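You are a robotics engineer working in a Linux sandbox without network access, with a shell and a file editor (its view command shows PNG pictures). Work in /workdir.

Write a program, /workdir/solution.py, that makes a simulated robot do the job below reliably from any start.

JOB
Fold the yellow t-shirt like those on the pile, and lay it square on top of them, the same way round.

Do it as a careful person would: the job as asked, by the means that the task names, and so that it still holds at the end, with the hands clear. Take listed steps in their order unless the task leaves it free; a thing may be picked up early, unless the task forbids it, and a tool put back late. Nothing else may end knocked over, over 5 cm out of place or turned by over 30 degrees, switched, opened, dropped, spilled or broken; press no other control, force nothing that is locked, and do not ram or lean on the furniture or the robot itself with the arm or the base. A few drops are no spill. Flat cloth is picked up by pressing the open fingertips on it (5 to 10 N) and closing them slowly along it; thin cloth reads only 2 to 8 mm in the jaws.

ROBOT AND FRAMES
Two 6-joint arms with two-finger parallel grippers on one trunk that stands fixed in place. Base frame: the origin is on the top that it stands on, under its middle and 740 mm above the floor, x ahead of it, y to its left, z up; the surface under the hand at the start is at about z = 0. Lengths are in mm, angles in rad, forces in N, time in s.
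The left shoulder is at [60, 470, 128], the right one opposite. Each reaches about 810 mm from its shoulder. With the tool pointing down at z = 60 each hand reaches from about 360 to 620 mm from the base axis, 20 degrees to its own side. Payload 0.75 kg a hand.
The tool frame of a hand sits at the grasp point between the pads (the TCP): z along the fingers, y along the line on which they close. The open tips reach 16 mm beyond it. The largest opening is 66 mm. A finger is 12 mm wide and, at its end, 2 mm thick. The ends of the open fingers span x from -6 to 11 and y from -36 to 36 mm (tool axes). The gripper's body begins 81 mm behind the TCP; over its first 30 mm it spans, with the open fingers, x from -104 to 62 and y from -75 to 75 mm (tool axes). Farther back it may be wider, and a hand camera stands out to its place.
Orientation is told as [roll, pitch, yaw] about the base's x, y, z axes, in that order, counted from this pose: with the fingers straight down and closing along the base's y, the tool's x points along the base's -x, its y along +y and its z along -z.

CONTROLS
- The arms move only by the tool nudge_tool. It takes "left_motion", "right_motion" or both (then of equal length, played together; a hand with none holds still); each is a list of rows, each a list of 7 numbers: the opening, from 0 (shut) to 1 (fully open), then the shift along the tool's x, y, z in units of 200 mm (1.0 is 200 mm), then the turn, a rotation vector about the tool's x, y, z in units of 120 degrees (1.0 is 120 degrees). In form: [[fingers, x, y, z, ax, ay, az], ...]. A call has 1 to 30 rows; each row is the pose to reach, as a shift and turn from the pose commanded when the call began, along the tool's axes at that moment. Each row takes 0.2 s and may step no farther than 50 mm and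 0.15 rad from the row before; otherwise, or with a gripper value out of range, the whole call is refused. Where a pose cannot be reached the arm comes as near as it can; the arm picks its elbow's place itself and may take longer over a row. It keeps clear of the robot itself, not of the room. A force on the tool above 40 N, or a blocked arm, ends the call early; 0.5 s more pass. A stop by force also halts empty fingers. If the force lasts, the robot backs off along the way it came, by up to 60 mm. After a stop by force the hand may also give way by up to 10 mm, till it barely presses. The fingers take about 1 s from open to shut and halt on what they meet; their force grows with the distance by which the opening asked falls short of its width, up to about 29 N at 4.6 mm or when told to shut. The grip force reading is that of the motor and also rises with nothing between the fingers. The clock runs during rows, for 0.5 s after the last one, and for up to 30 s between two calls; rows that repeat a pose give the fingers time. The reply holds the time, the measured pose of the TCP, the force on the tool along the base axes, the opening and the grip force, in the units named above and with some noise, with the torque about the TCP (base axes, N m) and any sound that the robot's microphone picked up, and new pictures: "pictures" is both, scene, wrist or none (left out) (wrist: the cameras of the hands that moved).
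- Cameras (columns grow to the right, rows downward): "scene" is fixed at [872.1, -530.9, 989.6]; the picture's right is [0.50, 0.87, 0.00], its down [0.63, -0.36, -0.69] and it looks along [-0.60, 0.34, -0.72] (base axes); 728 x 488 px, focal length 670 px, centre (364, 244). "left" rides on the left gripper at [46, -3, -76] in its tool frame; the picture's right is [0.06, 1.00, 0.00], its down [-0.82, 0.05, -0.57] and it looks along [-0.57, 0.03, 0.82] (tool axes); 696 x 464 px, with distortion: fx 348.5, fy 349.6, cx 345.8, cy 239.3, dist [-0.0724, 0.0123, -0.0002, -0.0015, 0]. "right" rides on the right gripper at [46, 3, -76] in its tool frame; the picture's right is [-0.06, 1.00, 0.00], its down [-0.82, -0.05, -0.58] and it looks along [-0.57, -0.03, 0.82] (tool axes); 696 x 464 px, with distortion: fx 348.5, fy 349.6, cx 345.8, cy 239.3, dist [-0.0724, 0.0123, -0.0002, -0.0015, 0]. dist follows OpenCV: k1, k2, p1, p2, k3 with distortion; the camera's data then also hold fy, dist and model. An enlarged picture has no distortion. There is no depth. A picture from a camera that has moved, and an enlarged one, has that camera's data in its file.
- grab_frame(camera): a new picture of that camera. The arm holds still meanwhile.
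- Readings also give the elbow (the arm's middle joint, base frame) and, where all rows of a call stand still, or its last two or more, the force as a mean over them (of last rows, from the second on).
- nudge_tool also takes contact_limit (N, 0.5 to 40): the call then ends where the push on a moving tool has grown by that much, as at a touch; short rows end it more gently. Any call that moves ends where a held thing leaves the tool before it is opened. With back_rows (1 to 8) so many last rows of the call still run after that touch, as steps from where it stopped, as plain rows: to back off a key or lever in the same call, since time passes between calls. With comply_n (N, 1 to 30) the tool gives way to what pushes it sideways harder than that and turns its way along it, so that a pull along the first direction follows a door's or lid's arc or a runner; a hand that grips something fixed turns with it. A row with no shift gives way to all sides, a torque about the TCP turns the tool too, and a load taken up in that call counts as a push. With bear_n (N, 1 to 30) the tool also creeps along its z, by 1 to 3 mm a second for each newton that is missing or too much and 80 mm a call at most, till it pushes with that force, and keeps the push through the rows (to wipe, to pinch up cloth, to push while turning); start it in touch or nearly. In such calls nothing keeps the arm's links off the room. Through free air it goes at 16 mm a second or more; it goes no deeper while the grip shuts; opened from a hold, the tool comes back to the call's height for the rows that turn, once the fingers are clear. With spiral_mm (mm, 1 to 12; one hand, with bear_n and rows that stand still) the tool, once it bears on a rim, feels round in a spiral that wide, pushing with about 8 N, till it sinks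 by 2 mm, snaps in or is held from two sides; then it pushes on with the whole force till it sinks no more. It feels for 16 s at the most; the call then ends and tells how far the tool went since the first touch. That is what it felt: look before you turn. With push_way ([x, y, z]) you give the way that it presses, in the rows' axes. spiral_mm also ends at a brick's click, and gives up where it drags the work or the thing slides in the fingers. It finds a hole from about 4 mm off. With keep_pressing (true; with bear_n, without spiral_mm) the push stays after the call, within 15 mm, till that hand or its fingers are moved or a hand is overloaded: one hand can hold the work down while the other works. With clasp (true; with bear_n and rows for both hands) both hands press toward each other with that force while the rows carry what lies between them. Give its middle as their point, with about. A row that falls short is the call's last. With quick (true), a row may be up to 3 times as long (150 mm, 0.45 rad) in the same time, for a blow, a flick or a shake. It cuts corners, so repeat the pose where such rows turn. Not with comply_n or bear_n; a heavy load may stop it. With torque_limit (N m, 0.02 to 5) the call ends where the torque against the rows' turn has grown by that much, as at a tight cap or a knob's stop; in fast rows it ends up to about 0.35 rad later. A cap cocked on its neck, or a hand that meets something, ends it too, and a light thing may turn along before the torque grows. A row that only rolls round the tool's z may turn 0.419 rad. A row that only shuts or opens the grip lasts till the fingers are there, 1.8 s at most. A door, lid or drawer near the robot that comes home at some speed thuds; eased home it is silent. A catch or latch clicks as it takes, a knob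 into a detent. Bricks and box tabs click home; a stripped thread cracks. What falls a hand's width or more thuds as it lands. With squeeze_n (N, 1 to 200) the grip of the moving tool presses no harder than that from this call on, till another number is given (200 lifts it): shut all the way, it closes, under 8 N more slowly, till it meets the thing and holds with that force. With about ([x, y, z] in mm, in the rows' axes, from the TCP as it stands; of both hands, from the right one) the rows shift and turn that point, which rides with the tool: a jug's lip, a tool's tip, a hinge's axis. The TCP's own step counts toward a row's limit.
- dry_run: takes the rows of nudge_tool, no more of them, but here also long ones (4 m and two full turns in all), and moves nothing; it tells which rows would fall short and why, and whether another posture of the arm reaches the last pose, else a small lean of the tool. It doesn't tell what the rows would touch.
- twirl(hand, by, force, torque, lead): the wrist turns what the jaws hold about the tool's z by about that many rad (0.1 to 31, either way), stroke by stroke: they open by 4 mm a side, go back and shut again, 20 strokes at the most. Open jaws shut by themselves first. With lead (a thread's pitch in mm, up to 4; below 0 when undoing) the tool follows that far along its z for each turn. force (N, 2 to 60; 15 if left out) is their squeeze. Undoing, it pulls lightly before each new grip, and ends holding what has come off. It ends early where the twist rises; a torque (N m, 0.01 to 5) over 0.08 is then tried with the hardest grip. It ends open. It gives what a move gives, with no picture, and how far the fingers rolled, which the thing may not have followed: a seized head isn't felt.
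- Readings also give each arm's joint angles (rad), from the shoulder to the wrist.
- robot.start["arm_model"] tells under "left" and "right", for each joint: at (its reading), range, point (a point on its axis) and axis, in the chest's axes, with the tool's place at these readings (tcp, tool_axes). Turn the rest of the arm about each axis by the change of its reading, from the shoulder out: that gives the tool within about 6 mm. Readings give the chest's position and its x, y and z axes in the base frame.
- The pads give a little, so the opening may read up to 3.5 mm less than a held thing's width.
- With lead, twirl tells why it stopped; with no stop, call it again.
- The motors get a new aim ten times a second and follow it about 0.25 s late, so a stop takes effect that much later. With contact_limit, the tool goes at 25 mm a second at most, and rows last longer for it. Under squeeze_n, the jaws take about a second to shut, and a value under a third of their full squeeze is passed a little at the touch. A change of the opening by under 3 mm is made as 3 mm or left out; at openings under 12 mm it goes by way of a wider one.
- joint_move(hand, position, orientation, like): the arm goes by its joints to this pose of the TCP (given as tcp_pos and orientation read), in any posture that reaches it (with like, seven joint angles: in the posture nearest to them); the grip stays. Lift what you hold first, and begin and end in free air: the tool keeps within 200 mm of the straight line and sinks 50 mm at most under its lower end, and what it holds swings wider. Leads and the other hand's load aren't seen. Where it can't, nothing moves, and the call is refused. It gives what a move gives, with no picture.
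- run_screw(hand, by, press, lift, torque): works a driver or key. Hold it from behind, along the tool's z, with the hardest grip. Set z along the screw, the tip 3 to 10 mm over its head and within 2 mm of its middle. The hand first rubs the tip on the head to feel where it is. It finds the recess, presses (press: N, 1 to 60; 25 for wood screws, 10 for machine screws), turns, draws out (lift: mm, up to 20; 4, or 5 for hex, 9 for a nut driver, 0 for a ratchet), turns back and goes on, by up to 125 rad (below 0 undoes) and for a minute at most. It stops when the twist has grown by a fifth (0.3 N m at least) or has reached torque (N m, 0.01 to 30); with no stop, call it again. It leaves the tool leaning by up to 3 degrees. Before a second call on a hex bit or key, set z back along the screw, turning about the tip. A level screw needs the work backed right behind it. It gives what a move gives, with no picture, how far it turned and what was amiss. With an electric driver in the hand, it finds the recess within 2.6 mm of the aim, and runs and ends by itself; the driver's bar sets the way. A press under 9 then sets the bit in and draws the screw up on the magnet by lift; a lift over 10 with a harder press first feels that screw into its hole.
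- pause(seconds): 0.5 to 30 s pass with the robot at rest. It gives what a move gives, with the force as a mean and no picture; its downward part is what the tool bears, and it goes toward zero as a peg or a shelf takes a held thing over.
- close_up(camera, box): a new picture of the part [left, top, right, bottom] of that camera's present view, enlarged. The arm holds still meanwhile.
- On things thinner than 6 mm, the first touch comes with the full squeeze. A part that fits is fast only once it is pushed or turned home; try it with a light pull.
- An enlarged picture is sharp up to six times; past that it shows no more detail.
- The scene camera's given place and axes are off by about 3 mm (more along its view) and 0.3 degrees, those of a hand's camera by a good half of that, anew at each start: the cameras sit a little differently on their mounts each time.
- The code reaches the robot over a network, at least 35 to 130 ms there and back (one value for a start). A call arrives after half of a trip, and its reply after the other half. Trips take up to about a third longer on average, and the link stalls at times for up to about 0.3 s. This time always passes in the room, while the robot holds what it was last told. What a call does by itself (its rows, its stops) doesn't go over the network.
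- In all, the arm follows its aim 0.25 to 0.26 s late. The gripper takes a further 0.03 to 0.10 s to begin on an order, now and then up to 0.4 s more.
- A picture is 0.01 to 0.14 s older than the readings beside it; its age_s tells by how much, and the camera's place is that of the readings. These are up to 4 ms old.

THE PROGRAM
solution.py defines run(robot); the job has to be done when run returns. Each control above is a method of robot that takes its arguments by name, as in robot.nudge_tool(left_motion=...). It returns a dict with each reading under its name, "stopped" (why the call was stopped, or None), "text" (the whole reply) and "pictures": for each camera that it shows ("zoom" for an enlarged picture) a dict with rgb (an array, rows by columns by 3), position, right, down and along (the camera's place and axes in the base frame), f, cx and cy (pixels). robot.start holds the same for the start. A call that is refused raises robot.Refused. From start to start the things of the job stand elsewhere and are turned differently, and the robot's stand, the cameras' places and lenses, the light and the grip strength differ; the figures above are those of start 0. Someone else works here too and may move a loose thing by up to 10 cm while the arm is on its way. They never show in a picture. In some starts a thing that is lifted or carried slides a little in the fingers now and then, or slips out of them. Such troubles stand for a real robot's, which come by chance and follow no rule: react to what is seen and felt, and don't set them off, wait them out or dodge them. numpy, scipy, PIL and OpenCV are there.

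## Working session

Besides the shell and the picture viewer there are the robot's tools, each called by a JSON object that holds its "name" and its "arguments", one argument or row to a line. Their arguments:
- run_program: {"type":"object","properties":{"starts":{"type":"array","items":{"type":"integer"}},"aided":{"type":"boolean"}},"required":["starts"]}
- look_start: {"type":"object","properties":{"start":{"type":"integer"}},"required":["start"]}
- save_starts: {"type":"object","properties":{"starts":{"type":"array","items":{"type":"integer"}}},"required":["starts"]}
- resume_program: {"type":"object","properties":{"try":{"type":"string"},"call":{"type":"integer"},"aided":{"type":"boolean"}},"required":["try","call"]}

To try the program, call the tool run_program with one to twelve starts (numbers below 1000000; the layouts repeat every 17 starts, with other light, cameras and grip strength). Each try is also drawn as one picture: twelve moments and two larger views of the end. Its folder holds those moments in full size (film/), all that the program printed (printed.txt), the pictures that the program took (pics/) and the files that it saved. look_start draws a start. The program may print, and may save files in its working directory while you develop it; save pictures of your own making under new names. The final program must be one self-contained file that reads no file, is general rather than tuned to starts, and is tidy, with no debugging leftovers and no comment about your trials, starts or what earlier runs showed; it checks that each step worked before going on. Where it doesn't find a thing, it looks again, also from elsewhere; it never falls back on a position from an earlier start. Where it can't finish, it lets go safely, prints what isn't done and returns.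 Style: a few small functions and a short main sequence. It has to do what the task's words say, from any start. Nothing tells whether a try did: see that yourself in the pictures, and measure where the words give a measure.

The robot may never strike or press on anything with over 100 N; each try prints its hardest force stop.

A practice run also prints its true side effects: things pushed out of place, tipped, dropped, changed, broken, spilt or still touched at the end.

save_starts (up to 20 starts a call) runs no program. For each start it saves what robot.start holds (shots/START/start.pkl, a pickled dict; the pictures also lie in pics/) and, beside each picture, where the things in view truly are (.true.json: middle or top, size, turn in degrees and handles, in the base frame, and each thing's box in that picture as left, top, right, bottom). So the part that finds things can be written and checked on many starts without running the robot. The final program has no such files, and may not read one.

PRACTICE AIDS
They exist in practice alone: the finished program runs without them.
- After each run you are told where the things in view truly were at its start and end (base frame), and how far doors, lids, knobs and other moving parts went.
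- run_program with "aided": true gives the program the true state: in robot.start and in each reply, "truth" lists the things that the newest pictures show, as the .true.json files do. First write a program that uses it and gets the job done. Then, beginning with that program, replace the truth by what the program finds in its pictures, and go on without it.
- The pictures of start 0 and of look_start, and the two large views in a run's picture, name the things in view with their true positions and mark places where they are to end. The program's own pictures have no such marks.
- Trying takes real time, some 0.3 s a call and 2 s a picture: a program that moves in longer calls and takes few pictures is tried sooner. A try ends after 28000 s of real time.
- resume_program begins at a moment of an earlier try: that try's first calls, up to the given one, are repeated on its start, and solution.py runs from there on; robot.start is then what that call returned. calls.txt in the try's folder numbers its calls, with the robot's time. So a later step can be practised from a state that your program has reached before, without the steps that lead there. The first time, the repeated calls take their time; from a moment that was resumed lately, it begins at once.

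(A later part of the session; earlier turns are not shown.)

```bash
cd /workdir/dev; cat core.py vision.py shapes.py
```

```text
import cv2
import numpy as np
from scipy import ndimage, optimize
from scipy.spatial.transform import Rotation

HANDS = ("left", "right")
SIDE = {"left": 1.0, "right": -1.0}
FINGERS_DOWN = np.diag([-1.0, 1.0, -1.0])
UPPER_ARM, FOREARM, WRIST_TO_TIPS, TCP_TO_TIPS = 305.9, 300.0, 216.0, 16.0
HULL = np.array([(x, y, z) for x, y in ((-104, 0), (-50, 0), (0, -75), (0, 75), (62, 0)) for z in (-81, -120)] + [(0, 0, 0), (0, 0, -200)])


class Hitch(Exception):
    """A step did not go as it should."""


# ---------------------------------------------------------------- geometry

def vec(*a):
    return np.array(a, float)


def norm(v):
    return float(np.linalg.norm(v))


def unit(v):
    return v / (np.linalg.norm(v, axis=-1, keepdims=True) + 1e-9)


def rot(v):
    return Rotation.from_rotvec(v).as_matrix()


def rotvec(m):
    return Rotation.from_matrix(m).as_rotvec()


def at(xy, z):
    return vec(xy[0], xy[1], z)


def angle(v):
    return np.arctan2(v[1], v[0])


def way(a):
    return vec(np.cos(a), np.sin(a))


def wrap(a, period=2 * np.pi):
    return (a + period / 2) % period - period / 2


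class Frame:
    """A level frame: an origin, and a turn from the base's axes."""

    def __init__(self, origin, turn):
        self.origin, self.turn = np.array(origin, float), turn
        self.axes = np.array([way(turn), way(turn + np.pi / 2)])

    def world(self, points):
        return self.origin + np.asarray(points, float) @ self.axes

    def local(self, points):
        return (points - self.origin) @ self.axes.T


# ---------------------------------------------------------------- arms

def shoulder(hand):
    return vec(60, 470 * SIDE[hand], 128)


def heading(hand, p):
    return angle(p[:2] - shoulder(hand)[:2])


def joints(hand, tips, axes):
    """Joint angles for a pose of the fingertips, or None where the wrist is out of reach."""
    w = tips - WRIST_TO_TIPS * axes[:, 2] - shoulder(hand)
    span = norm(w)
    if not 170 < span < 605:
        return None
    bend = np.arccos((span ** 2 - UPPER_ARM ** 2 - FOREARM ** 2) / (2 * UPPER_ARM * FOREARM))
    lean = np.arctan2(np.hypot(w[0], w[1]), w[2]) - np.arctan2(FOREARM * np.sin(bend), UPPER_ARM + FOREARM * np.cos(bend))
    m = (rot(vec(0, 0, angle(w))) @ rot(vec(0, lean + bend, 0))).T @ axes
    return vec(angle(w), lean - 0.197, bend + 0.197, np.arctan2(m[1, 2], m[0, 2]),
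               np.arccos(np.clip(m[2, 2], -1, 1)), np.arctan2(m[2, 1], -m[2, 0]))


def tool_axes(yaw, lean):
    """Fingers down and turned by yaw, the tips then swung toward the level vector lean by its length."""
    return rot(vec(lean[1], -lean[0], 0)) @ rot(vec(0, 0, yaw)) @ FINGERS_DOWN


def eased(hand, p, yaw, lean):
    """The asked lean, with as little added as keeps the wrist off the trunk and brings p within reach."""
    wrist = p - WRIST_TO_TIPS * tool_axes(yaw, lean)[:, 2] - shoulder(hand)
    lean = lean - vec(max(0.28 * abs(wrist[1]) - wrist[0], 0) / WRIST_TO_TIPS, 0)
    out = way(heading(hand, p))

    def fits(extra):
        q = joints(hand, p, tool_axes(yaw, lean + extra * out))
        return q is not None and q[2] > 0.52 + 0.25 * np.clip(p[2] / 150, 0, 1) and q[4] < 2.0

    if fits(0):
        return lean
    high = next((t for t in np.arange(0.1, 2.3, 0.1) if fits(t)), None)
    if high is None:
        d = p - shoulder(hand)
        return out * np.arctan2(np.hypot(d[0], d[1]), -d[2])
    low = high - 0.1
    for _ in range(5):
        mid = (low + high) / 2
        low, high = (low, mid) if fits(mid) else (mid, high)
    return lean + high * out


def clearance(rows):
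    """How near the bodies of the two hands come to each other in these rows."""
    hulls = [np.array([p + HULL @ axes.T for p, axes, _ in part]) for part in rows.values()]
    return np.linalg.norm(hulls[0][:, :, None] - hulls[1][:, None], axis=-1).min() if len(hulls) == 2 else np.inf


class Aim:
    """Where a hand is to be: place of the fingertips, yaw, lean of the fingers and opening (0 to 1)."""

    def __init__(self, p, yaw, lean=(0, 0), grip=0.0):
        self.p, self.yaw, self.lean, self.grip = np.array(p, float), yaw, np.array(lean, float), grip

    def but(self, **changes):
        return Aim(**{**vars(self), **changes})

    def high(self, z):
        return self.but(p=at(self.p, z))

    def toward(self, other, t):
        return Aim(**{k: v + t * (vars(other)[k] - v) for k, v in vars(self).items()})

    def pose(self, hand):
        """Place and axes of the TCP."""
        axes = tool_axes(self.yaw, eased(hand, self.p, self.yaw, self.lean))
        return self.p - TCP_TO_TIPS * axes[:, 2], axes


class Arms:
    """Moves the hands along lists of aims and keeps track of what they were last told."""

    def __init__(self, robot):
        self.robot, self.reply = robot, robot.start
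        self.aim, self.told = {}, {}
        for hand in HANDS:
            self.resync(hand, 1.0 if self.gap(hand) > 15 else 0.0)

    def gap(self, hand):
        return self.reply[hand + "_finger_gap"]

    def read(self, hand):
        turn = Rotation.from_euler("xyz", self.reply[hand + "_orientation"]).as_matrix()
        return vec(*self.reply[hand + "_tcp_pos"]), turn @ FINGERS_DOWN

    def tips(self, hand):
        p, axes = self.read(hand)
        return p + TCP_TO_TIPS * axes[:, 2]

    def resync(self, hand, grip):
        """Takes the readings for what the hand was told."""
        p, axes = self.told[hand] = self.read(hand)
        lean = unit(axes[:2, 2]) * np.arccos(np.clip(-axes[2, 2], -1, 1))
        upright = rot(vec(-lean[1], lean[0], 0)) @ axes
        yaw = heading(hand, p) + wrap(angle(-upright[:, 0]) - heading(hand, p))
        self.aim[hand] = Aim(self.tips(hand), yaw, lean, grip)

    def adopt(self, hand, share):
        """Lets the command lead the hand's later aims by this share of what it lags now."""
        p, axes = self.told[hand]
        self.told[hand] = (p + share * (self.read(hand)[0] - p), axes)

    def settle(self, hands):
        """Reckons the next move from where the hands are, so that it makes up for their lag."""
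        for hand in hands:
            self.adopt(hand, 1.0)
            self.aim[hand] = self.aim[hand].but(p=self.tips(hand))

    def rows(self, paths, step, turn=0.14):
        """Cuts the paths into rows of even pace that both hands play together."""
        dense = {hand: [(*self.told[hand], self.aim[hand])] for hand in paths}
        for k in range(max(len(path) for path in paths.values())):
            ends = {h: (dense[h][-1][2], path[min(k, len(path) - 1)]) for h, path in paths.items()}
            n = 1 + int(max(norm(b.p - a.p) / 8 + (abs(b.yaw - a.yaw) + norm(b.lean - a.lean)) / 0.04 for a, b in ends.values()))
            for hand, (a, b) in ends.items():
                dense[hand] += [(*c.pose(hand), c) for c in (a.toward(b, t) for t in np.arange(1, n + 1) / n)]
        cost = np.max([[max(norm(b[0] - a[0]) / step, norm(rotvec(a[1].T @ b[1])) / turn, 1e-4)
                        for a, b in zip(d, d[1:])] for d in dense.values()], axis=0)
        clock = np.r_[0, np.cumsum(cost)]
        count = int(np.ceil(clock[-1]))
        rows = {hand: [] for hand in paths}
        for s in np.interp(np.arange(1, count + 1) * clock[-1] / count, clock, np.arange(len(clock))):
            i = min(int(s), len(clock) - 2)
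            for hand, d in dense.items():
                (p, axes, a), (q, later, b), t = d[i], d[i + 1], s - i
                rows[hand].append((p + t * (q - p), axes @ rot(t * rotvec(axes.T @ later)), a.toward(b, t)))
        return rows

    def play(self, rows, pictures="none", learn=0.3, **options):
        """Sends the rows; a call that is stopped or falls short is a hitch."""
        count = len(next(iter(rows.values())))
        for i in range(0, count, 30):
            motions = {}
            for hand, part in rows.items():
                p0, axes0 = self.told[hand]
                motions[hand + "_motion"] = [
                    np.r_[np.clip(a.grip, 0, 1), axes0.T @ (p - p0) / 200, rotvec(axes0.T @ axes) / np.radians(120)].tolist()
                    for p, axes, a in part[i:i + 30]]
            try:
                self.reply = self.robot.nudge_tool(**motions, pictures=pictures if i + 30 >= count else "none", **options)
            except self.robot.Refused as refusal:
                raise Hitch(f"a move was refused: {refusal}")
            ends = {hand: part[i:i + 30][-1] for hand, part in rows.items()}
            short = "out of reach" in self.reply["text"]
            if self.reply["stopped"] or short and any(norm(self.read(h)[0] - end[0]) > 30 for h, end in ends.items()):
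                for hand, part in rows.items():
                    self.resync(hand, part[i][2].grip)
                raise Hitch(self.reply["stopped"] or "a hand fell short")
            for hand, (p, axes, aim) in ends.items():
                self.told[hand], self.aim[hand] = self.read(hand) if short else (p, axes), aim
                self.adopt(hand, learn)

    def move(self, paths, step=46.0, rest=0, **options):
        rows = self.rows(paths, step)
        self.play({hand: part + part[-1:] * rest for hand, part in rows.items()}, **options)

    def travel(self, paths, **options):
        """Moves empty hands: together, or one after the other where they would come too near."""
        orders = [paths]
        if len(paths) == 2:
            orders += [{a: paths[a], b: [self.aim[b]] * len(paths[a]) + paths[b]} for a, b in (HANDS, HANDS[::-1])]
        self.move(max(orders, key=lambda order: min(clearance(self.rows(order, 46.0)), 55)), **options)

    def grip(self, hands, opening):
        self.play({h: [(*self.told[h], self.aim[h].but(grip=opening))] * 2 for h in hands}, learn=0)

    def part(self, force):
        """Lets the hands creep apart for a while, till they pull with that force."""
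        push = self.told["left"][1].T @ vec(0, 1, 0)
        self.play({h: [(*self.told[h], self.aim[h])] * 7 for h in HANDS}, bear_n=force, push_way=push.tolist(), learn=0)
        for hand in HANDS:
            self.told[hand] = (self.read(hand)[0], self.told[hand][1])
            self.aim[hand] = self.aim[hand].but(p=self.tips(hand))

    def pressure(self, hand):
        return self.reply[hand + "_wrist_force"][2]

    def holds(self, hand):
        return self.aim[hand].grip == 0 and self.gap(hand) > 1.0


# ---------------------------------------------------------------- cameras

CELL = 2.0
GRID = np.stack(np.meshgrid(np.arange(40, 800, CELL), np.arange(-700, 660, CELL), indexing="ij"), -1)
YELLOW, RED, GREEN, TABLE, DARK = 1, 2, 3, 4, 5


def disc(radius):
    return cv2.getStructuringElement(cv2.MORPH_ELLIPSE, (2 * int(radius) + 1,) * 2)


def colours(rgb):
    """A colour class for each pixel (0: none of them)."""
    red, green, blue = cv2.split(cv2.GaussianBlur(rgb, (0, 0), 0.7).astype(np.float32))
    most, least = np.max([red, green, blue], axis=0), np.min([red, green, blue], axis=0)
    tinge = np.where(most > 251, 0.35, 1) * most
    warm = (red - blue > 0.2 * tinge) & (red - blue > 48 * tinge / (most + 1)) & (red > 0.9 * green)
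    kind = np.zeros(red.shape, np.uint8)
    kind[(blue - red > np.maximum(0.1 * most, 20)) | (least > 222)] = TABLE
    kind[(green - red > 0.12 * tinge) & (green - blue > 0.08 * tinge)] = GREEN
    kind[warm] = YELLOW
    kind[warm & (red - green > 2 * (green - blue))] = RED
    kind[most < max(50, 0.3 * np.percentile(most, 75))] = DARK
    return kind


class View:
    """A picture with its camera."""

    def __init__(self, picture):
        self.rgb = np.ascontiguousarray(picture["rgb"], np.uint8)
        self.place = np.array(picture["position"], float)
        self.axes = np.array([picture["right"], picture["down"], picture["along"]], float).T
        self.lens = np.array([[picture["f"], 0, picture["cx"]], [0, picture.get("fy", picture["f"]), picture["cy"]], [0, 0, 1]])
        self.dist = np.array(picture.get("dist", np.zeros(5)), float)
        self.kind = colours(self.rgb)

    def rays(self, pixels):
        flat = cv2.undistortPoints(np.asarray(pixels, float).reshape(-1, 1, 2), self.lens, self.dist)[:, 0]
        return np.c_[flat, np.ones(len(flat))] @ self.axes.T

    def ground(self, pixels, z=0.0):
        return land(self.place, self.rays(pixels), z)

    def pixels(self, points):
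        d = (points - self.place) @ self.axes
        depth = np.maximum(d[..., 2], 1)
        x, y = d[..., 0] / depth, d[..., 1] / depth
        k1, k2, p1, p2, k3 = self.dist
        r2 = x * x + y * y
        s = 1 + r2 * (k1 + r2 * (k2 + r2 * k3))
        u = self.lens[0, 0] * (x * s + 2 * p1 * x * y + p2 * (r2 + 2 * x * x)) + self.lens[0, 2]
        v = self.lens[1, 1] * (y * s + 2 * p2 * x * y + p1 * (r2 + 2 * y * y)) + self.lens[1, 2]
        return np.where(r2 < 2.5, u, -9).astype(np.float32), v.astype(np.float32)

    def plan(self, image, z, how=cv2.INTER_NEAREST, grid=GRID):
        """The image as seen from straight above, all of it taken to lie at height z."""
        return cv2.remap(image, *self.pixels(np.dstack([grid, np.full(grid.shape[:2], z)])), how)

    def seam_pixels(self):
        top = cv2.erode(cv2.morphologyEx((self.kind == TABLE).astype(np.uint8), cv2.MORPH_CLOSE, disc(2)), disc(5))
        grey = cv2.GaussianBlur(self.rgb.mean(axis=2, dtype=np.float32), (0, 0), 0.7)
        dip = cv2.morphologyEx(grey, cv2.MORPH_BLACKHAT, disc(3)) / (cv2.blur(grey, (15, 15)) + 1)
        rows, columns = np.nonzero((dip > 0.09) & (top > 0))
        return np.c_[columns, rows][::1 + len(rows) // 1500].astype(float)


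def land(place, rays, z=0.0):
    return place[:2] + rays[:, :2] * ((z - place[2]) / np.minimum(rays[:, 2], -1e-3))[:, None]


def find_seams(view):
    """Offset and spacing of the joints between the table's boards, which run along y; None if none show."""
    pixels = view.seam_pixels()
    if len(pixels) < 60:
        return None
    x = view.ground(pixels)[:, 0]
    x = x[(x > 0) & (x < 700)]
    found = []
    for pitch in np.arange(100, 300, 0.5):
        count = np.bincount((x % pitch / pitch * 100).astype(int), minlength=100)
        count = ndimage.gaussian_filter1d(count * 1.0, 300 / pitch, mode="wrap") / pitch
        found.append((count.max(), (count.argmax() + 0.5) * pitch / 100, pitch))
    return vec(*max(found)[1:])


def seam_rays(view):
    pixels = view.seam_pixels()
    if not len(pixels):
        return np.zeros((0, 3))
    rays = view.rays(pixels)
    rays /= np.linalg.norm(rays, axis=1)[:, None]
    return rays[rays[:, 2] < -0.45]


def seam_misfit(view, rays, fix, seams):
    turned = rays @ rot(fix[:3]).T
    return wrap(land(view.place + fix[3:], turned)[:, 0] - seams[0], seams[1]) * turned[:, 2] ** 2


def level(views, seams, loose=False):
    """Corrects hand cameras' poses till the seams lie where they belong; with loose, refines the seams too."""
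    seen = [(v, r) for v, r in ((v, seam_rays(v)) for v in views) if len(r) > 60]
    if seams is None or not seen:
        return seams
    spread = vec(0.06, 0.06, 0.06, 4, 4, 4)
    slack = vec(6, 2.5) if loose else vec(1e-3, 1e-3)

    def lines(x):
        pitch = seams[1] + slack[1] * x[-1]
        return vec(seams[0] + slack[0] * x[-2] - round((400 - seams[0]) / seams[1]) * (pitch - seams[1]), pitch)

    def cost(x, scale):
        fits = [np.tanh(seam_misfit(v, r, fix * spread, lines(x)) / scale) * np.sqrt(600 / len(r))
                for (v, r), fix in zip(seen, x[:-2].reshape(-1, 6))]
        return np.concatenate(fits + [x])

    steps = np.arange(-2.1, 2.2, 0.3) + 0.01
    x = np.concatenate([min((vec(0, b, c, 0, 0, 0) for b in steps for c in steps),
                            key=lambda f: np.sum(np.tanh(seam_misfit(v, r, f * spread, seams) / 10) ** 2) * 100 / len(r) + f @ f)
                        for v, r in seen] + [np.zeros(2)])
    for scale in (10, 4, 1.5):
        x = optimize.least_squares(cost, x, args=(scale,), max_nfev=15).x
    for (view, rays), fix in zip(seen, x[:-2].reshape(-1, 6) * spread):
        if np.mean(np.abs(seam_misfit(view, rays, fix, lines(x))) < 2) > 0.6:
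            view.axes, view.place = rot(fix[:3]) @ view.axes, view.place + fix[3:]
    return lines(x)


# ---------------------------------------------------------------- shapes on the table

def cover(mask, points):
    """The mask's values at these points of the table."""
    cells = (np.asarray(points) - GRID[0, 0]) / CELL
    return ndimage.map_coordinates(mask.astype(np.float32), np.moveaxis(cells, -1, 0), order=1)


def patch(x0, x1, y0, y1, step=6.0):
    return np.stack(np.meshgrid(np.arange(x0, x1, step), np.arange(y0, y1, step)), -1).reshape(-1, 2)


def painted(views, kinds, z):
    """Where most views that see the place, the nearer counting more, show one of these colours at height z."""
    votes = np.zeros(GRID.shape[:2])
    for view in views:
        weight = (np.sum((GRID - view.place[:2]) ** 2, -1) + view.place[2] ** 2) ** -3.0
        clear = cv2.erode(cv2.morphologyEx((~np.isin(view.kind, (0, DARK))).astype(np.uint8), cv2.MORPH_CLOSE, disc(2)), disc(2))
        vote = np.where(np.isin(view.kind, kinds), 1, -1 * (view.kind != 0)) * clear
        votes += weight * view.plan(vote.astype(np.float32), z, cv2.INTER_LINEAR)
    return (votes > 0) & (GRID[..., 0] < 735)


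def blob(mask, least=6000):
    """The large patch of a mask that lies most in front of the robot, holes filled; None if there is none."""
    mask = cv2.morphologyEx(cv2.morphologyEx(mask.astype(np.uint8), cv2.MORPH_CLOSE, disc(1)), cv2.MORPH_OPEN, disc(1))
    labels, count = ndimage.label(mask)
    parts = [part for part in (labels == i + 1 for i in range(count)) if area(part) > least]
    if not parts:
        return None
    return ndimage.binary_fill_holes(min(parts, key=lambda part: norm(GRID[part].mean(0) - vec(330, -100))))


def area(mask):
    return np.count_nonzero(mask) * CELL ** 2


def outline(mask):
    """The mask's rim as evenly spaced points, 2 mm apart."""
    rim = max(cv2.findContours(mask.astype(np.uint8), cv2.RETR_EXTERNAL, cv2.CHAIN_APPROX_NONE)[0], key=len)[:, 0]
    points = ndimage.gaussian_filter1d(GRID[rim[:, 1], rim[:, 0]], 1.5, axis=0, mode="wrap")
    run = np.r_[0, np.cumsum(np.linalg.norm(np.diff(points, axis=0), axis=1))]
    return np.stack([np.interp(np.arange(0, run[-1], 2.0), run, c) for c in points.T], -1)


def corners(mask):
    """Each corner of the mask: its place, the way inward, and its sharpness (0 straight, 0.7 square, 1 a spike)."""
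    rim = outline(mask)
    inward = (unit(np.roll(rim, 17, 0) - rim) + unit(np.roll(rim, -17, 0) - rim)) / 2
    sharp = np.linalg.norm(inward, axis=1) * (cover(mask, rim + 9 * unit(inward)) > 0.5)
    peaks = np.flatnonzero((sharp == ndimage.maximum_filter1d(sharp, 21, mode="wrap")) & (sharp > 0.12))
    return [(rim[i], unit(inward[i]), sharp[i]) for i in peaks]


class Box:
    """The rectangle that a roughly square-lying mask fills: frame at its middle, length (x) and width (y)."""

    def __init__(self, mask):
        self.mask, points = mask, GRID[mask]

        def bounds(turn):
            return np.percentile(Frame((0, 0), turn).local(points), (1.5, 98.5), axis=0)

        turn = min(np.radians(np.arange(-35, 35.1, 1)), key=lambda t: np.prod(np.diff(bounds(t), axis=0)))
        self.size = np.diff(bounds(turn), axis=0)[0] / 0.97
        self.frame = Frame(Frame((0, 0), turn).world(bounds(turn).mean(0)), turn)
        self.fill = area(mask) / np.prod(self.size)
        self.points = self.frame.local(points)
        self.jut = np.max(np.abs(self.points) - self.size / 2)


# A flat t-shirt with its collar toward +x, from the middle of its hem; one half of the outline.
BODY = [(0, 165), (242, 165), (380, 134), (431, 62), (417, 0)]
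SLEEVE = [(242, 165), (240, 204), (330, 246), (380, 134)]


def pattern(half):
    """Points round an outline that is given by its half, and how deep inside it each lies; the hem's end is left out."""
    rim = np.float32(half + [(x, -y) for x, y in half[::-1]])
    points = patch(40, 470, -282, 283)
    return points, np.array([cv2.pointPolygonTest(rim, (float(x), float(y)), True) for x, y in points])


class Spread:
    """How well a mask matches a shirt lying flat with its hem toward the robot."""

    def __init__(self, mask):
        (points, depth), sleeved = pattern(BODY), pattern(BODY[:1] + SLEEVE + BODY[3:])[1]
        inside, around = points[depth > 0], points[(sleeved < 0) & (sleeved > -30)]
        soft = ndimage.gaussian_filter(mask * 1.0, 3)

        def misfit(f):
            frame = Frame(f[:2], f[2] / 200)
            return cover(soft, frame.world(around)).sum() - cover(soft, frame.world(inside)).sum()

        start = np.r_[GRID[mask].mean(0) - vec(215, 0), 0]
        best = optimize.minimize(misfit, start, method="Nelder-Mead",
                                 options=dict(initial_simplex=start + np.r_[np.zeros((1, 3)), 20 * np.eye(3)], xatol=0.5)).x
        self.frame = Frame(best[:2], best[2] / 200)
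        covered = cover(mask, self.frame.world(points)) > 0.5
        self.bare = np.mean(~covered[depth > 10])
        self.stray = np.mean(covered[sleeved < -20])
        self.bare_collar = np.max(depth * ~covered * (points[:, 0] > 370) * (np.abs(points[:, 1]) < 100))
        self.short = 6 * np.mean([np.sum(cover(mask, self.frame.world(patch(6, 96, y, y + 1))) < 0.5) for y in (-90, -30, 30, 90)])
        self.flaw = max(self.bare / 0.012, self.stray / 0.01, self.bare_collar / 20, self.short / 22)


def hem_likeness(mask, p, q):
    """0 to 1: how much the mask to the left of the line from p to q looks like the square end of the shirt's body."""
    width = norm(q - p)
    frame = Frame(p, angle(q - p))

    def share(*box):
        return cover(mask, frame.world(patch(*box, step=8.0))).mean()

    flanks = sum(weight * share(x, x + 30, y, y + 105) for x in (-50, width + 20) for y, weight in ((0, 0.3), (105, 0.07)))
    flaws = 3 * (1 - share(15, width - 15, 15, 120)) + 0.5 * share(0, width, -45, -15) + flanks
    return np.clip(1.1 - 3.1 * flaws, 0, 1) * np.exp(-((width - 285) / 54) ** 4)


def drift(view, mask, p, z, kinds=(YELLOW, RED)):
    """How far from where the mask has it the cloth round p lies in a close view, and how well the two then agree."""
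    near = p + np.stack(np.meshgrid(*[np.arange(-44, 45, CELL)] * 2, indexing="ij"), -1)
    kind = view.plan(view.kind, z, grid=near)
    seen = np.isin(kind, kinds) * 1.0 - (kind == TABLE)
    shifts = patch(-24, 25, -24, 25, step=2.0)
    fits = np.array([np.sum(seen * (2 * cover(mask, near - shift) - 1)) for shift in shifts]) / (np.abs(seen).sum() + 1)
    best = np.argmax(fits - 2e-4 * np.sum(shifts ** 2, axis=1))
    return shifts[best] * (fits[best] > 0.78), fits[best]


def edge(points, axis, low, high, sense=1):
    """The farthest that the points reach along an axis, of those between low and high on the other."""
    band = points[(points[:, 1 - axis] > low) & (points[:, 1 - axis] < high), axis]
    if len(band) < 20:
        raise Hitch("an edge of the shirt is not where it should be")
    return sense * np.percentile(sense * band, 99)


def section(points, low, high):
    """Middle and width of the points between low and high along x."""
    left, right = (edge(points, 1, low, high, sense) for sense in (1, -1))
    return vec((low + high) / 2, (left + right) / 2), left - right


def neck(points):
    """How far to the side the collar lies in the end of these points toward +x, by its two tips; infinite if none show."""
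    across = np.arange(-120, 121, 2)
    reach = ndimage.gaussian_filter1d([points[np.abs(points[:, 1] - y) < 1.5, 0].max(initial=0.0) for y in across], 1.2)
    depth, middle = max(((reach[i] + reach[j]) / 2 - np.median(reach[i + 5:j - 4]), (across[i] + across[j]) / 2)
                        for i in range(len(across)) for j in range(i + 40, min(i + 62, len(across))) if abs(reach[i] - reach[j]) < 40)
    return middle if depth > 5 else np.inf
```

```bash
cd /workdir/dev; cat hands.py unfold.py
```

```text
# ---------------------------------------------------------------- looking

class Eyes:
    """Looks at the table with the hand cameras."""

    def __init__(self, arms):
        self.arms = arms
        pictures = arms.robot.start["pictures"]
        self.seams = level([View(pictures[hand]) for hand in HANDS], find_seams(View(pictures["scene"])), loose=True)
        self.pile_edge = -240.0

    def views(self, aims):
        arms = self.arms
        arms.travel({h: [arms.aim[h].high(max(arms.aim[h].p[2], 120)), aim] for h, aim in aims.items()}, rest=1, pictures="wrist")
        views = [View(arms.reply["pictures"][hand]) for hand in aims]
        level(views, self.seams)
        return views

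    def shirt(self, z=4.0):
        """The shirt's mask; also notes where its print shows and where the pile begins."""
        for x, y, spread in ((200, 0, 200), (260, 120, 230), (260, -150, 230)):
            views = self.views({h: Aim(vec(x, y + spread * SIDE[h], 395), -0.25 * SIDE[h], (-0.15, 0), 1.0) for h in HANDS})
            mask, pile = blob(painted(views, (YELLOW, RED), z)), blob(painted(views, (GREEN,), PILE_TOP - 14))
            if pile is not None:
                self.pile_edge = np.percentile(GRID[pile][:, 1], 99) + 10
            if mask is not None:
                red = painted(views, (RED,), z) & mask
                self.print_shows = area(red) > 1200
                self.chest = np.median(GRID[red if self.print_shows else mask], axis=0)
                return mask
        raise Hitch("the yellow shirt is not to be seen")

    def from_above(self, place, kinds, z):
        """The box round what the right hand sees of these colours, looking straight down on them."""
        others = [place + vec(0, -130), place + vec(0, 130), place + vec(130, 0)]
        for _ in range(6):
            mask = blob(painted(self.views({"right": Aim(at(place, 290), 0.0, (-0.45, 0), 1.0)}), kinds, z))
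            if mask is not None:
                box = Box(mask)
                if norm(box.frame.origin - place) < 30:
                    return box
                place = np.clip(box.frame.origin, (240, -600), (500, -80))
            elif others:
                place = others.pop(0)
        raise Hitch("the pile is not to be seen")


# ---------------------------------------------------------------- handling cloth

PILE_TOP = 42.0


def pinch_aim(hand, p, yaw, lean, opening):
    """A hand set on p with both fingertips level, turned and leaning as little more than asked as reach needs; None if out of reach."""
    if norm(p - shoulder(hand)[:2]) > 760:
        return None
    options = [(abs(d) + 0.7 * abs(tip - lean), yaw + d, tip) for d in np.arange(-16, 17) / 10 for tip in np.r_[lean, np.arange(-8, 9) / 10] if tip >= lean or not lean]
    for _, turned, tip in sorted(options):
        turned = heading(hand, p) + wrap(turned - heading(hand, p))
        q = joints(hand, at(p, 8), tool_axes(turned, tip * way(turned)))
        if q is not None and abs(q[0]) < 1.3 and q[1] < 1.2 and q[2] > 0.53 and abs(q[5]) < 2.8:
            return Aim(at(p, 0), turned, tip * way(turned), opening)
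    return None


def press(arms, aims, z):
    """Presses the fingertips on what lies under them, with about 7 N. The arms are stiffer near their shoulders."""
    arms.settle(aims)
    give = {h: (norm(aim.p[:2] - shoulder(h)[:2]) / 575) ** 1.4 / 1.2 for h, aim in aims.items()}
    for depth, force in ((1, 9), (3, 13), (6, 16)):
        arms.move({h: [aim.high(z - depth - force * give[h])] for h, aim in aims.items()}, step=20, rest=1, learn=0)
        aims = {h: aim for h, aim in aims.items() if arms.pressure(h) < 7.5}
        if not aims:
            break


def pinch(arms, aims, mask, z=0.0):
    """Takes the cloth with each hand; one that comes away empty tries again, nearer to the cloth's middle."""
    if None in aims.values():
        raise Hitch("the cloth is out of reach")
    arms.travel({h: [aim.high(z + 105), aim.high(z + 34)] for h, aim in aims.items()}, rest=1, pictures="wrist")
    aims, shifts = dict(aims), {}
    for hand, aim in aims.items():
        shifts[hand], fit = drift(View(arms.reply["pictures"][hand]), mask, aim.p[:2], z + 5)
        print(f"~drift {hand} {shifts[hand]} {fit:.2f}")
        if fit < 0.5:
            raise Hitch("the shirt is no longer where it was seen")
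        aims[hand] = aim.but(p=aim.p + at(shifts[hand], 0))
    for _ in range(3):
        press(arms, aims, z)
        arms.grip(aims, 0.0)
        aims = {h: aim.but(p=aim.p + at(10 * unit(GRID[mask].mean(0) - aim.p[:2]), 0), grip=aim.grip + 0.1) for h, aim in aims.items() if not arms.holds(h)}
        if not aims:
            return shifts
        print("miss", *aims)
        arms.grip(aims, 0.6)
        arms.move({h: [arms.aim[h].high(z + 60), aim.high(z + 34)] for h, aim in aims.items()}, rest=1)
    raise Hitch("a pinch missed the cloth")


def check_hold(arms):
    if not all(arms.holds(hand) for hand in HANDS):
        raise Hitch("the cloth slipped from a hand")


def set_down(arms, paths, step):
    """Carries the cloth along the paths, and makes up for what the hands lag at the end."""
    arms.move({h: path[:-1] + [path[-1].high(path[-1].p[2] + 14)] for h, path in paths.items()}, step=step)
    arms.settle(paths)
    arms.move({h: path[-1:] for h, path in paths.items()}, learn=0)
    print("~down", {h: (arms.tips(h) - paths[h][-1].p).round().tolist() for h in paths})
    check_hold(arms)


def release(arms, wipes):
    """Opens the hands and draws each off along its wipe, which lays over what it had pinched up."""
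    arms.grip(wipes, 0.3)
    arms.move({h: [arms.aim[h].but(p=arms.aim[h].p + at(wipe + more * unit(wipe), up), grip=grip)
                   for more, up, grip in ((0, 2, 0.3), (14, 26, 0.7), (16, 70, 0.8))] for h, wipe in wipes.items()}, step=15)


def arch(start, end, height):
    """Aims along an arch, as an edge goes when it is folded over."""
    path = []
    for t in np.arange(1, 9) / 8:
        aim = start.toward(end, (1 - np.cos(np.pi * t)) / 4 + t / 2)
        path.append(aim.high(aim.p[2] + height * abs(np.sin(np.pi * t)) ** 0.8))
    return path


def inward_lean(width):
    """How far two hands have to lean to get that close together."""
    return float(np.clip((250 - width) / 200, 0, 0.65))


def abreast(middle, turn, width, z, lean=0.0):
    """Both hands on a line, which lies along y at turn 0, closing across it."""
    left = way(turn + np.pi / 2)
    return {h: Aim(at(middle + SIDE[h] * left * width / 2, z), turn - SIDE[h] * np.pi / 2, -SIDE[h] * left * max(lean, inward_lean(width))) for h in HANDS}


def by_hand(stations):
    return {hand: [station[hand] for station in stations] for hand in HANDS}


def carry(arms, stations, **options):
    arms.move(by_hand(stations), **options)


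def span(arms):
    """Middle, turn and length of the line between the hands."""
    left, right = (arms.tips(hand)[:2] for hand in HANDS)
    return (left + right) / 2, wrap(angle(left - right) - np.pi / 2), norm(left - right)


def let_go(arms):
    """Sets down whatever hangs from the hands, and opens them."""
    try:
        if any(arms.holds(h) and arms.tips(h)[2] > 90 for h in HANDS):
            width = np.clip(span(arms)[2], 200, 330)
            carry(arms, [abreast(vec(x, 50), 0, width, z) for x, z in ((300, max(arms.tips("left")[2], 330)), (480, 50))], step=35)
    except Hitch as hitch:
        print("While setting the shirt down:", hitch)
    try:
        arms.grip(HANDS, 0.9)
        arms.move({h: [arms.aim[h].high(max(arms.aim[h].p[2], 120))] for h in HANDS}, step=25)
    except Hitch as hitch:
        print("While opening the hands:", hitch)


# ---------------------------------------------------------------- spreading the shirt out

def pair_aims(left, right):
    """Aims for pinching two points together; None where the hands can't."""
    turn = wrap(angle(left - right) - np.pi / 2)
    lean = inward_lean(norm(left - right))
    aims = {h: pinch_aim(h, p, turn - SIDE[h] * np.pi / 2, lean, 0.5) for h, p in zip(HANDS, (left, right))}
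    if abs(turn) > 1.9 or None in aims.values() or clearance({h: [(*aim.pose(h), aim)] for h, aim in aims.items()}) < 45:
        return None
    return aims


def off_line(p, ends):
    a, b = ends
    return norm(p - a - np.clip((p - a) @ (b - a) / norm(b - a) ** 2, 0, 1) * (b - a))


def holds_on_offer(mask, eyes, last, chance):
    """Pairs of corners, the best first: the hem's if they show, else sharp ones that hung free in the last hold.

    With each comes whether it is the hem, and whether the shirt, held so, would come down face down."""
    found = [c for c in corners(mask) if c[0][1] > eyes.pile_edge + 10 or not 190 < c[0][0] < 510]
    opened, inset = area(mask) > 110000, 15 if area(mask) > 50000 else 26
    options = []
    for left, right in ((a, b) for a in found for b in found if norm(a[0] - b[0]) > 160):
        free = [min(off_line(c[0], last), 300) if last else 100 for c in (left, right)]
        keeps, flips = hem_likeness(mask, right[0], left[0]), hem_likeness(mask, left[0], right[0])
        hem = max(keeps, flips)
        wrong_way = hem > 0.5 and (opened or eyes.print_shows) and eyes.print_shows == (keeps > flips)
        hem *= max(free) > 90 or (opened and wrong_way)
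        merit = (160 * (min(left[2], 0.7) + min(right[2], 0.7)) + 0.4 * min(norm(left[0] - right[0]), 320) + 30 * unit(left[0] - right[0])[1]
                 + 0.5 * sum(free) + 700 * hem * (hem > 0.25) - 70 * wrong_way + chance())
        ends = [c[0] + inset * c[1] for c in (left, right)]
        if hem > 0.5:
            inward = way(angle(left[0] - right[0]) + np.sign(keeps - flips) * np.pi / 2)
            ends = [end - 3 * inward for end in ends]
        options.append((merit, ends, hem, wrong_way))
    return [option[1:] for option in sorted(options, key=lambda option: -option[0])]


def take_hold(arms, eyes, mask, last, chance):
    """Pinches the best pair of corners in reach; tells whether the hands need swapping."""
    for ends, hem, wrong_way in holds_on_offer(mask, eyes, last, chance):
        aims = pair_aims(*ends)
        if aims:
            print(f"Taking {ends[0].round()} and {ends[1].round()}, hem likeness {hem:.2f}{'U' * int(wrong_way)}")
            pinch(arms, aims, mask)
            return wrong_way
    raise Hitch("no two corners of the shirt are in reach")


def lift(arms, middle, turn):
    """Raises the pinched shirt till it hangs."""
    start, turned, width = span(arms)
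    stations = [abreast(start + t * (middle - start), turned + t * (turn - turned), width, 80 + 400 * t) for t in (0.25, 0.5, 0.75, 1)]
    carry(arms, [{h: arms.aim[h].high(70) for h in HANDS}] + stations)


def stretch(arms):
    """Draws the hands apart till the cloth between them is taut; gives their distance."""
    width = span(arms)[2]
    for _ in range(12):
        check_hold(arms)
        arms.part(3.5)
        before, width = width, span(arms)[2]
        if width - before < 14 or width > 480:
            break
    print(f"Taut at {width:.0f} mm")
    return width - 7


def hang_and_lay(arms, pile_edge):
    """Lifts the pinched shirt, pulls it taut and draws it down flat, toward the robot; gives the held points."""
    lift(arms, vec(420, 20), 0)
    width = stretch(arms)
    y = max(15, pile_edge + 245) if width < 330 else max(0, pile_edge + width / 2 + 20)
    carry(arms, [abreast(vec(635 if width > 260 else 595, y), 0, width, 462)], step=35, rest=2)
    set_down(arms, by_hand([abreast(vec(x, y), 0, width, z) for x, z in ((578, 380), (290, 90), (205, 13))]), 35)
    held = [arms.tips(hand)[:2] for hand in HANDS]
    release(arms, dict.fromkeys(HANDS, vec(-26, 0)))
    return held


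def swap_hands(arms, eyes):
    """Sets the held hem down along x and takes each corner with the other hand, which turns the shirt over."""
    width = span(arms)[2]
    lift(arms, vec(350, 180), -np.pi / 2)
    set_down(arms, by_hand([abreast(vec(350, y), -np.pi / 2, width, z) for y, z in ((20, 150), (-60, 14))]), 35)
    ends = [arms.tips(hand)[:2] for hand in HANDS[::-1]]
    release(arms, dict.fromkeys(HANDS, vec(0, -22)))
    mask = eyes.shirt()
    found = [p + 14 * inward for p, inward, sharp in corners(mask) if sharp > 0.4]
    aims = pair_aims(*[min(found + [end], key=lambda p: norm(p - end) or 40) for end in ends])
    if not aims:
        raise Hitch("the hem is out of reach")
    pinch(arms, aims, mask)


def spread_out(arms, eyes):
    """Works the shirt flat, face up, its hem toward the robot; gives its mask and frame."""
    last, misses, near_misses, dice = None, 0, 0, np.random.default_rng(int(arms.reply["time_s"] * 10))
    for _ in range(ROUNDS):
        try:
            mask = eyes.shirt()
            spread = Spread(mask)
            print(f"bare {spread.bare:.3f} collar {spread.bare_collar:.0f} stray {spread.stray:.2f} short {spread.short:.0f} print {eyes.print_shows}")
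            if spread.flaw < 1 + 0.1 * near_misses and eyes.print_shows:
                return mask, spread.frame
            if spread.flaw < 3 and eyes.print_shows:
                near_misses += 1
                last = None if near_misses % 2 else last
            if take_hold(arms, eyes, mask, last, lambda: dice.normal(0, 1 + 25 * misses)):
                swap_hands(arms, eyes)
            last, misses = hang_and_lay(arms, eyes.pile_edge), 0
        except Hitch as hitch:
            print("Trying again:", hitch)
            misses += 1
            let_go(arms)
    raise Hitch("the shirt would not lie flat")
```

```bash
cd /workdir/dev; cat fold.py dbg.py variant.py f5.py b.sh ed.py
```

```text
# ---------------------------------------------------------------- folding

def tuck_side(arms, mask, frame, own, half, drag):
    """Lifts the shirt by both ends of a line half mm from its middle, and lays it down on the side that hangs from it."""
    other, flip, out = HANDS[own == "left"], vec(1, SIDE[own]), SIDE[own] * frame.axes[1]
    points = frame.local(GRID[mask]) * flip
    top, bottom = (edge(points, 0, half - 5, half + 5, sense) for sense in (1, -1))
    aims = {own: pinch_aim(own, frame.world(vec(top - 14, half) * flip), frame.turn, 0, 0.45),
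            other: pinch_aim(other, frame.world(vec(bottom + P["hem"][0], half) * flip), frame.turn + SIDE[own] * P["hem"][1], 0, P["hem"][2])}
    pinch(arms, aims, mask)
    paths = {}
    for hand, pull in ((own, 3), (other, -3)):
        start = arms.aim[hand].but(p=at(arms.tips(hand)[:2] + pull * frame.axes[0], 0))
        paths[hand] = [start.but(p=at(start.p[:2] + y * out, z)) for y, z in ((-10, 45), (-60, 120), (-150, 168), (-105, 135), (drag / 2 - 25, 50), (drag, 14))]
    set_down(arms, paths, 25)
    release(arms, dict.fromkeys(HANDS, P["wipe"] * out))


def show(name, box, sense=-1):
    print(name, box.frame.origin.round(), box.size.round(), round(box.frame.turn, 2), round(box.fill, 2), round(box.jut), f"n{neck(box.points * vec(sense, 1)):.0f}")


def middle_line(mask, frame, half_hem, chest):
    """The frame from the middle of the hem toward the neck, reckoned from the shirt's left side."""
    hem = frame.world((70, edge(frame.local(GRID[mask]), 1, 40, 100) - half_hem))
    rough = Frame(hem, angle(chest - hem))
    aside = neck(rough.local(GRID[mask]))
    print("~line", round(half_hem), round(aside, 1))
    along = unit(rough.world((350, aside if abs(aside) < 30 else 0)) - hem)
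    return Frame(hem - 70 * along, angle(along))


def fold_sides(arms, eyes, mask, frame, width):
    """Tucks both sides under; gives the box round the strip that is left."""
    half_hem = section(frame.local(GRID[mask]), 40, 100)[1] / 2
    for hand, drag in (("right", np.clip(frame.origin[1] + 5, 5, 70)), ("left", 0)):
        frame = middle_line(mask, frame, half_hem, eyes.chest)
        tuck_side(arms, mask, frame, hand, width / 2, drag)
        mask = eyes.shirt(8)
    strip = Box(mask)
    show("strip", strip, 1)
    return strip


# ---------------------------------------------------------------- stacking

class Pile:
    """The folded shirts. Only the right hand reaches their place, so they are pushed nearer for a while."""

    def __init__(self, arms, eyes):
        self.arms, self.eyes, self.home, self.topped = arms, eyes, None, False
        self.find(vec(340, eyes.pile_edge - 95))
        self.size = self.box.size + vec(13, 9)

    def find(self, place):
        kinds, z = ((GREEN, YELLOW, RED), PILE_TOP + 4) if self.topped else ((GREEN,), PILE_TOP - 14)
        self.box = self.eyes.from_above(place, kinds, z)
        self.frame = self.box.frame
        show("~pile", self.box, 1)

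    def push(self, goal, z):
        """One push sideways, with the right hand's open fingertips against the lowest shirt."""
        arms, sense = self.arms, np.sign(goal.origin[1] - self.frame.origin[1])

        def beside(frame, gap, z):
            p = frame.world((0, -sense * (self.size[1] / 2 + 3 + gap)))
            return Aim(at(p, z), frame.turn + np.pi / 2, 0.4 * sense * frame.axes[1], 1.0)

        arms.move({"right": [beside(self.frame, 30, 150), beside(self.frame, 30, 30)]})
        arms.settle(["right"])
        arms.move({"right": [beside(self.frame, 25, z)]})
        arms.move({"right": [beside(self.frame, 0, z), beside(goal, 0, z)]}, step=15)
        arms.move({"right": [beside(goal, 30, z + 6)]})

    def slide(self, goal):
        for z in (15, 15, 19, 23, None):
            if abs(goal.origin[1] - self.frame.origin[1]) < 22:
                return
            try:
                self.push(goal, z or 15)
            except Hitch as hitch:
                print("While pushing the pile:", hitch)
            self.find(goal.origin)
        raise Hitch("the pile does not slide to where it is pushed")

    def bring(self, y):
        self.find(self.frame.origin)
        self.home = self.home or self.frame
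        self.slide(Frame((self.home.origin[0], y), self.home.turn))

    def put_back(self):
        if self.home:
            self.slide(self.home)
            self.home = None


def at_corners(frame, x, half, z, opening=0.0):
    """Both hands over a folded shirt, half mm to either side of the frame's x axis."""
    return {h: Aim(at(frame.world((x, SIDE[h] * half)), z), frame.turn - SIDE[h] * np.pi / 2, -SIDE[h] * lean * frame.axes[1], opening)
            for h, lean in zip(HANDS, (0.75, 0.42))}


def lay_on_pile(arms, strip, pile):
    """Lifts the strip by both ends of a line across it, so that it hangs double, and draws it down on the pile."""
    length = pile.size[0] - 6
    fold_x, end = edge(strip.points, 0, -80, 80) - length, length / 2
    (middle, width), (ahead, _) = (section(strip.points, fold_x + x - 20, fold_x + x + 20) for x in (0, 150))
    half = width / 2 - 32
    hover = at_corners(pile.frame, 30 - end, 75, PILE_TOP + 40, 0.75)
    arms.travel({h: [aim.high(170), aim] for h, aim in hover.items()}, rest=1, pictures="wrist")
    found = {h: drift(View(arms.reply["pictures"][h]), pile.box.mask, pile.frame.world((-end + 15, SIDE[h] * 85)), PILE_TOP - 14, (GREEN,)) for h in HANDS}
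    print("~hover", found)
    carry(arms, [{h: aim.high(150) for h, aim in hover.items()}])

    def over(x, z):
        return {h: aim.but(p=aim.p + at(found[h][0], 0)) for h, aim in at_corners(pile.frame, x, half, PILE_TOP + z).items()}

    frame = Frame(strip.frame.world(middle), strip.frame.turn + angle(ahead - middle))
    pinch(arms, at_corners(frame, 0, half, 0, 0.9), strip.mask, 3)
    carry(arms, [at_corners(frame, 0, half, 110), at_corners(frame, 0, half, 280), over(end - 4, 2 * end + 20)], step=30, rest=3, pictures="scene")
    set_down(arms, by_hand([over(end - 10, 2 * end - 30), over(end - 40, 2 * end - 57), over(92 - end, 70), over(25 - end, 16)]), 20)
    arms.grip(HANDS, 0.6)
    carry(arms, [{h: arms.aim[h].but(p=arms.aim[h].p + at(-26 * pile.frame.axes[0], 4)) for h in HANDS}], step=15)
    carry(arms, [{h: arms.aim[h].but(p=arms.aim[h].p + vec(0, 40 * SIDE[h], 70)) for h in HANDS}])
    arms.move({"left": [Aim(vec(250, 250, 300), -0.5, grip=1.0)]})


def stack(arms, eyes, strip, pile):
    """Brings the pile within reach of both hands and lays the shirt on it."""
    pile.bring(min(-200, strip.frame.origin[1] - strip.size[1] / 2 - pile.size[1] / 2 - 35))
    lay_on_pile(arms, strip, pile)
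    top = eyes.from_above(pile.frame.origin, (YELLOW, RED), PILE_TOP + 16)
    show("top", top, 1)
    print("off", pile.frame.local(top.frame.origin).round(), round(top.frame.turn - pile.frame.turn, 2))
    pile.topped = True


def take_off(arms, eyes, pile):
    """Lifts the shirt off the pile, if it lies there, and draws it down on the table."""
    for _ in range(3):
        mask = eyes.shirt(PILE_TOP + 8)
        on_pile = GRID[mask & np.all(np.abs(pile.frame.local(GRID)) < pile.size / 2 - 15, axis=-1)]
        if len(on_pile) < 100:
            pile.topped = False
            return pile.find(pile.frame.origin)
        aim = pinch_aim("right", min(on_pile, key=lambda p: norm(p - pile.frame.world((65, 55)))), 0.0, 0, 0.6)
        pinch(arms, {"right": aim}, mask, PILE_TOP + 5)
        arms.move({"left": [Aim(vec(230, 380, 380), -0.25, grip=1.0)]})
        arms.move({"right": [Aim(p, 0.6) for p in (at(pile.frame.origin, 490), vec(220, 40, 470), vec(420, 40, 30))]}, step=30)
        release(arms, {"right": vec(20, 0)})
    raise Hitch("the shirt does not come off the pile")


import pickle, time, builtins
class Spy:
    """development only: logs every call"""
    def __init__(s, robot):
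        s._r = robot; s.start = robot.start; s.Refused = robot.Refused; s.n = 0; s.log = []; s.f = open("log.txt", "w"); s.t0 = time.time(); s.cap = 1e9
        s.rec("start", {}, robot.start); globals()["print"] = s.say
    def say(s, *a):
        s.f.write("## " + " ".join(str(x) for x in a) + "\n"); s.f.flush()
    def rec(s, name, kw, r):
        s.log.append((name, kw, {k: ({c: {a: b for a, b in p.items() if a != "rgb"} for c, p in v.items()} if k == "pictures" else v) for k, v in r.items()}))
        t = f"{s.n} {name[:5]} t={r.get('time_s', 0):.1f} w={time.time() - s.t0:.0f}"
        for h in HANDS:
            if h + "_motion" in kw: t += f" | {h[0]}{len(kw[h + '_motion'])} {np.round(r[h + '_tcp_pos']).astype(int).tolist()} F{np.round(r[h + '_wrist_force']).astype(int).tolist()} g{r[h + '_finger_gap']}/{r[h + '_grasp_force']:.0f}"
        t += "".join(f" {k}={v}" for k, v in kw.items() if not k.endswith("motion") and v != "none" and k != "push_way")
        ex = [l for l in r["text"].split("\n") if not l.startswith(("time_s", "left_", "right_", "chest", "left joints", "right joints"))]
        if ex and name != "close_up": t += " !! " + " / ".join(ex)[:260]
        for y in r.get("truth", []):
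            if "yellow" in y["name"] and "own_corners" in y: t += f"\n      Y {np.array(y['own_corners'] + [y['neck']], int).tolist()} open {y['lies_open']} top {y['top_z']:.0f}"
        s.f.write(t + "\n"); s.f.flush()
    def __getattr__(s, name):
        fn = getattr(s._r, name)
        def call(**kw):
            if s.log[-1][2].get('time_s', 0) > s.cap: s.dump(); raise SystemExit
            r = fn(**kw); s.n += 1; s.rec(name, kw, r)
            if s.n % 10 == 0: s.dump()
            return r
        return call
    def dump(s): pickle.dump(s.log, open("log.pkl", "wb"))
import os
def variant():
    try:
        for k in range(99):
            try: os.mkdir(f"/workdir/dev/lock/{k}"); return k
            except FileExistsError: pass
    except Exception as e:
        print("no lock", e); return int(time.time() * 1000) % 3
ROUNDS = 12
VAR = [dict(hem=h, wipe=w) for h, w in (((8, 1.3, 0.5), 0), ((20, 0, 0.6), 0), ((20, 0, 0.6), 8), ((8, 1.3, 0.5), 8))]
def run(robot):
    global P
    S = Spy(robot); S.cap = 450; arms = Arms(S); eyes = Eyes(arms); print(eyes.seams); pile = None
    try:
        while arms.reply["time_s"] < 330:
            try:
                if pile:
                    take_off(arms, eyes, pile); pile.put_back()
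                mask, frame = spread_out(arms, eyes)
                k = variant() % len(VAR); P = VAR[k]; print("V", k, "@", S.n)
                pile = pile or Pile(arms, eyes)
                stack(arms, eyes, fold_sides(arms, eyes, mask, frame, pile.size[1] - 2), pile)
            except Hitch as h:
                print("END", h); let_go(arms)
        if pile: pile.put_back()
    except (Hitch, SystemExit) as h: print("END", h)
    finally: S.dump()
#!/bin/bash
cd /workdir/dev; cat "$@" > ../solution.py; python3 -m py_compile ../solution.py && echo built
def sub(f,a,b):
    s=open(f).read(); assert s.count(a)==1,(f,a,s.count(a)); open(f,'w').write(s.replace(a,b))
def between(f,a,b,new):
    s=open(f).read(); i=s.index(a); j=s.index(b,i) if b else len(s); open(f,'w').write(s[:i]+new+s[j:])
```

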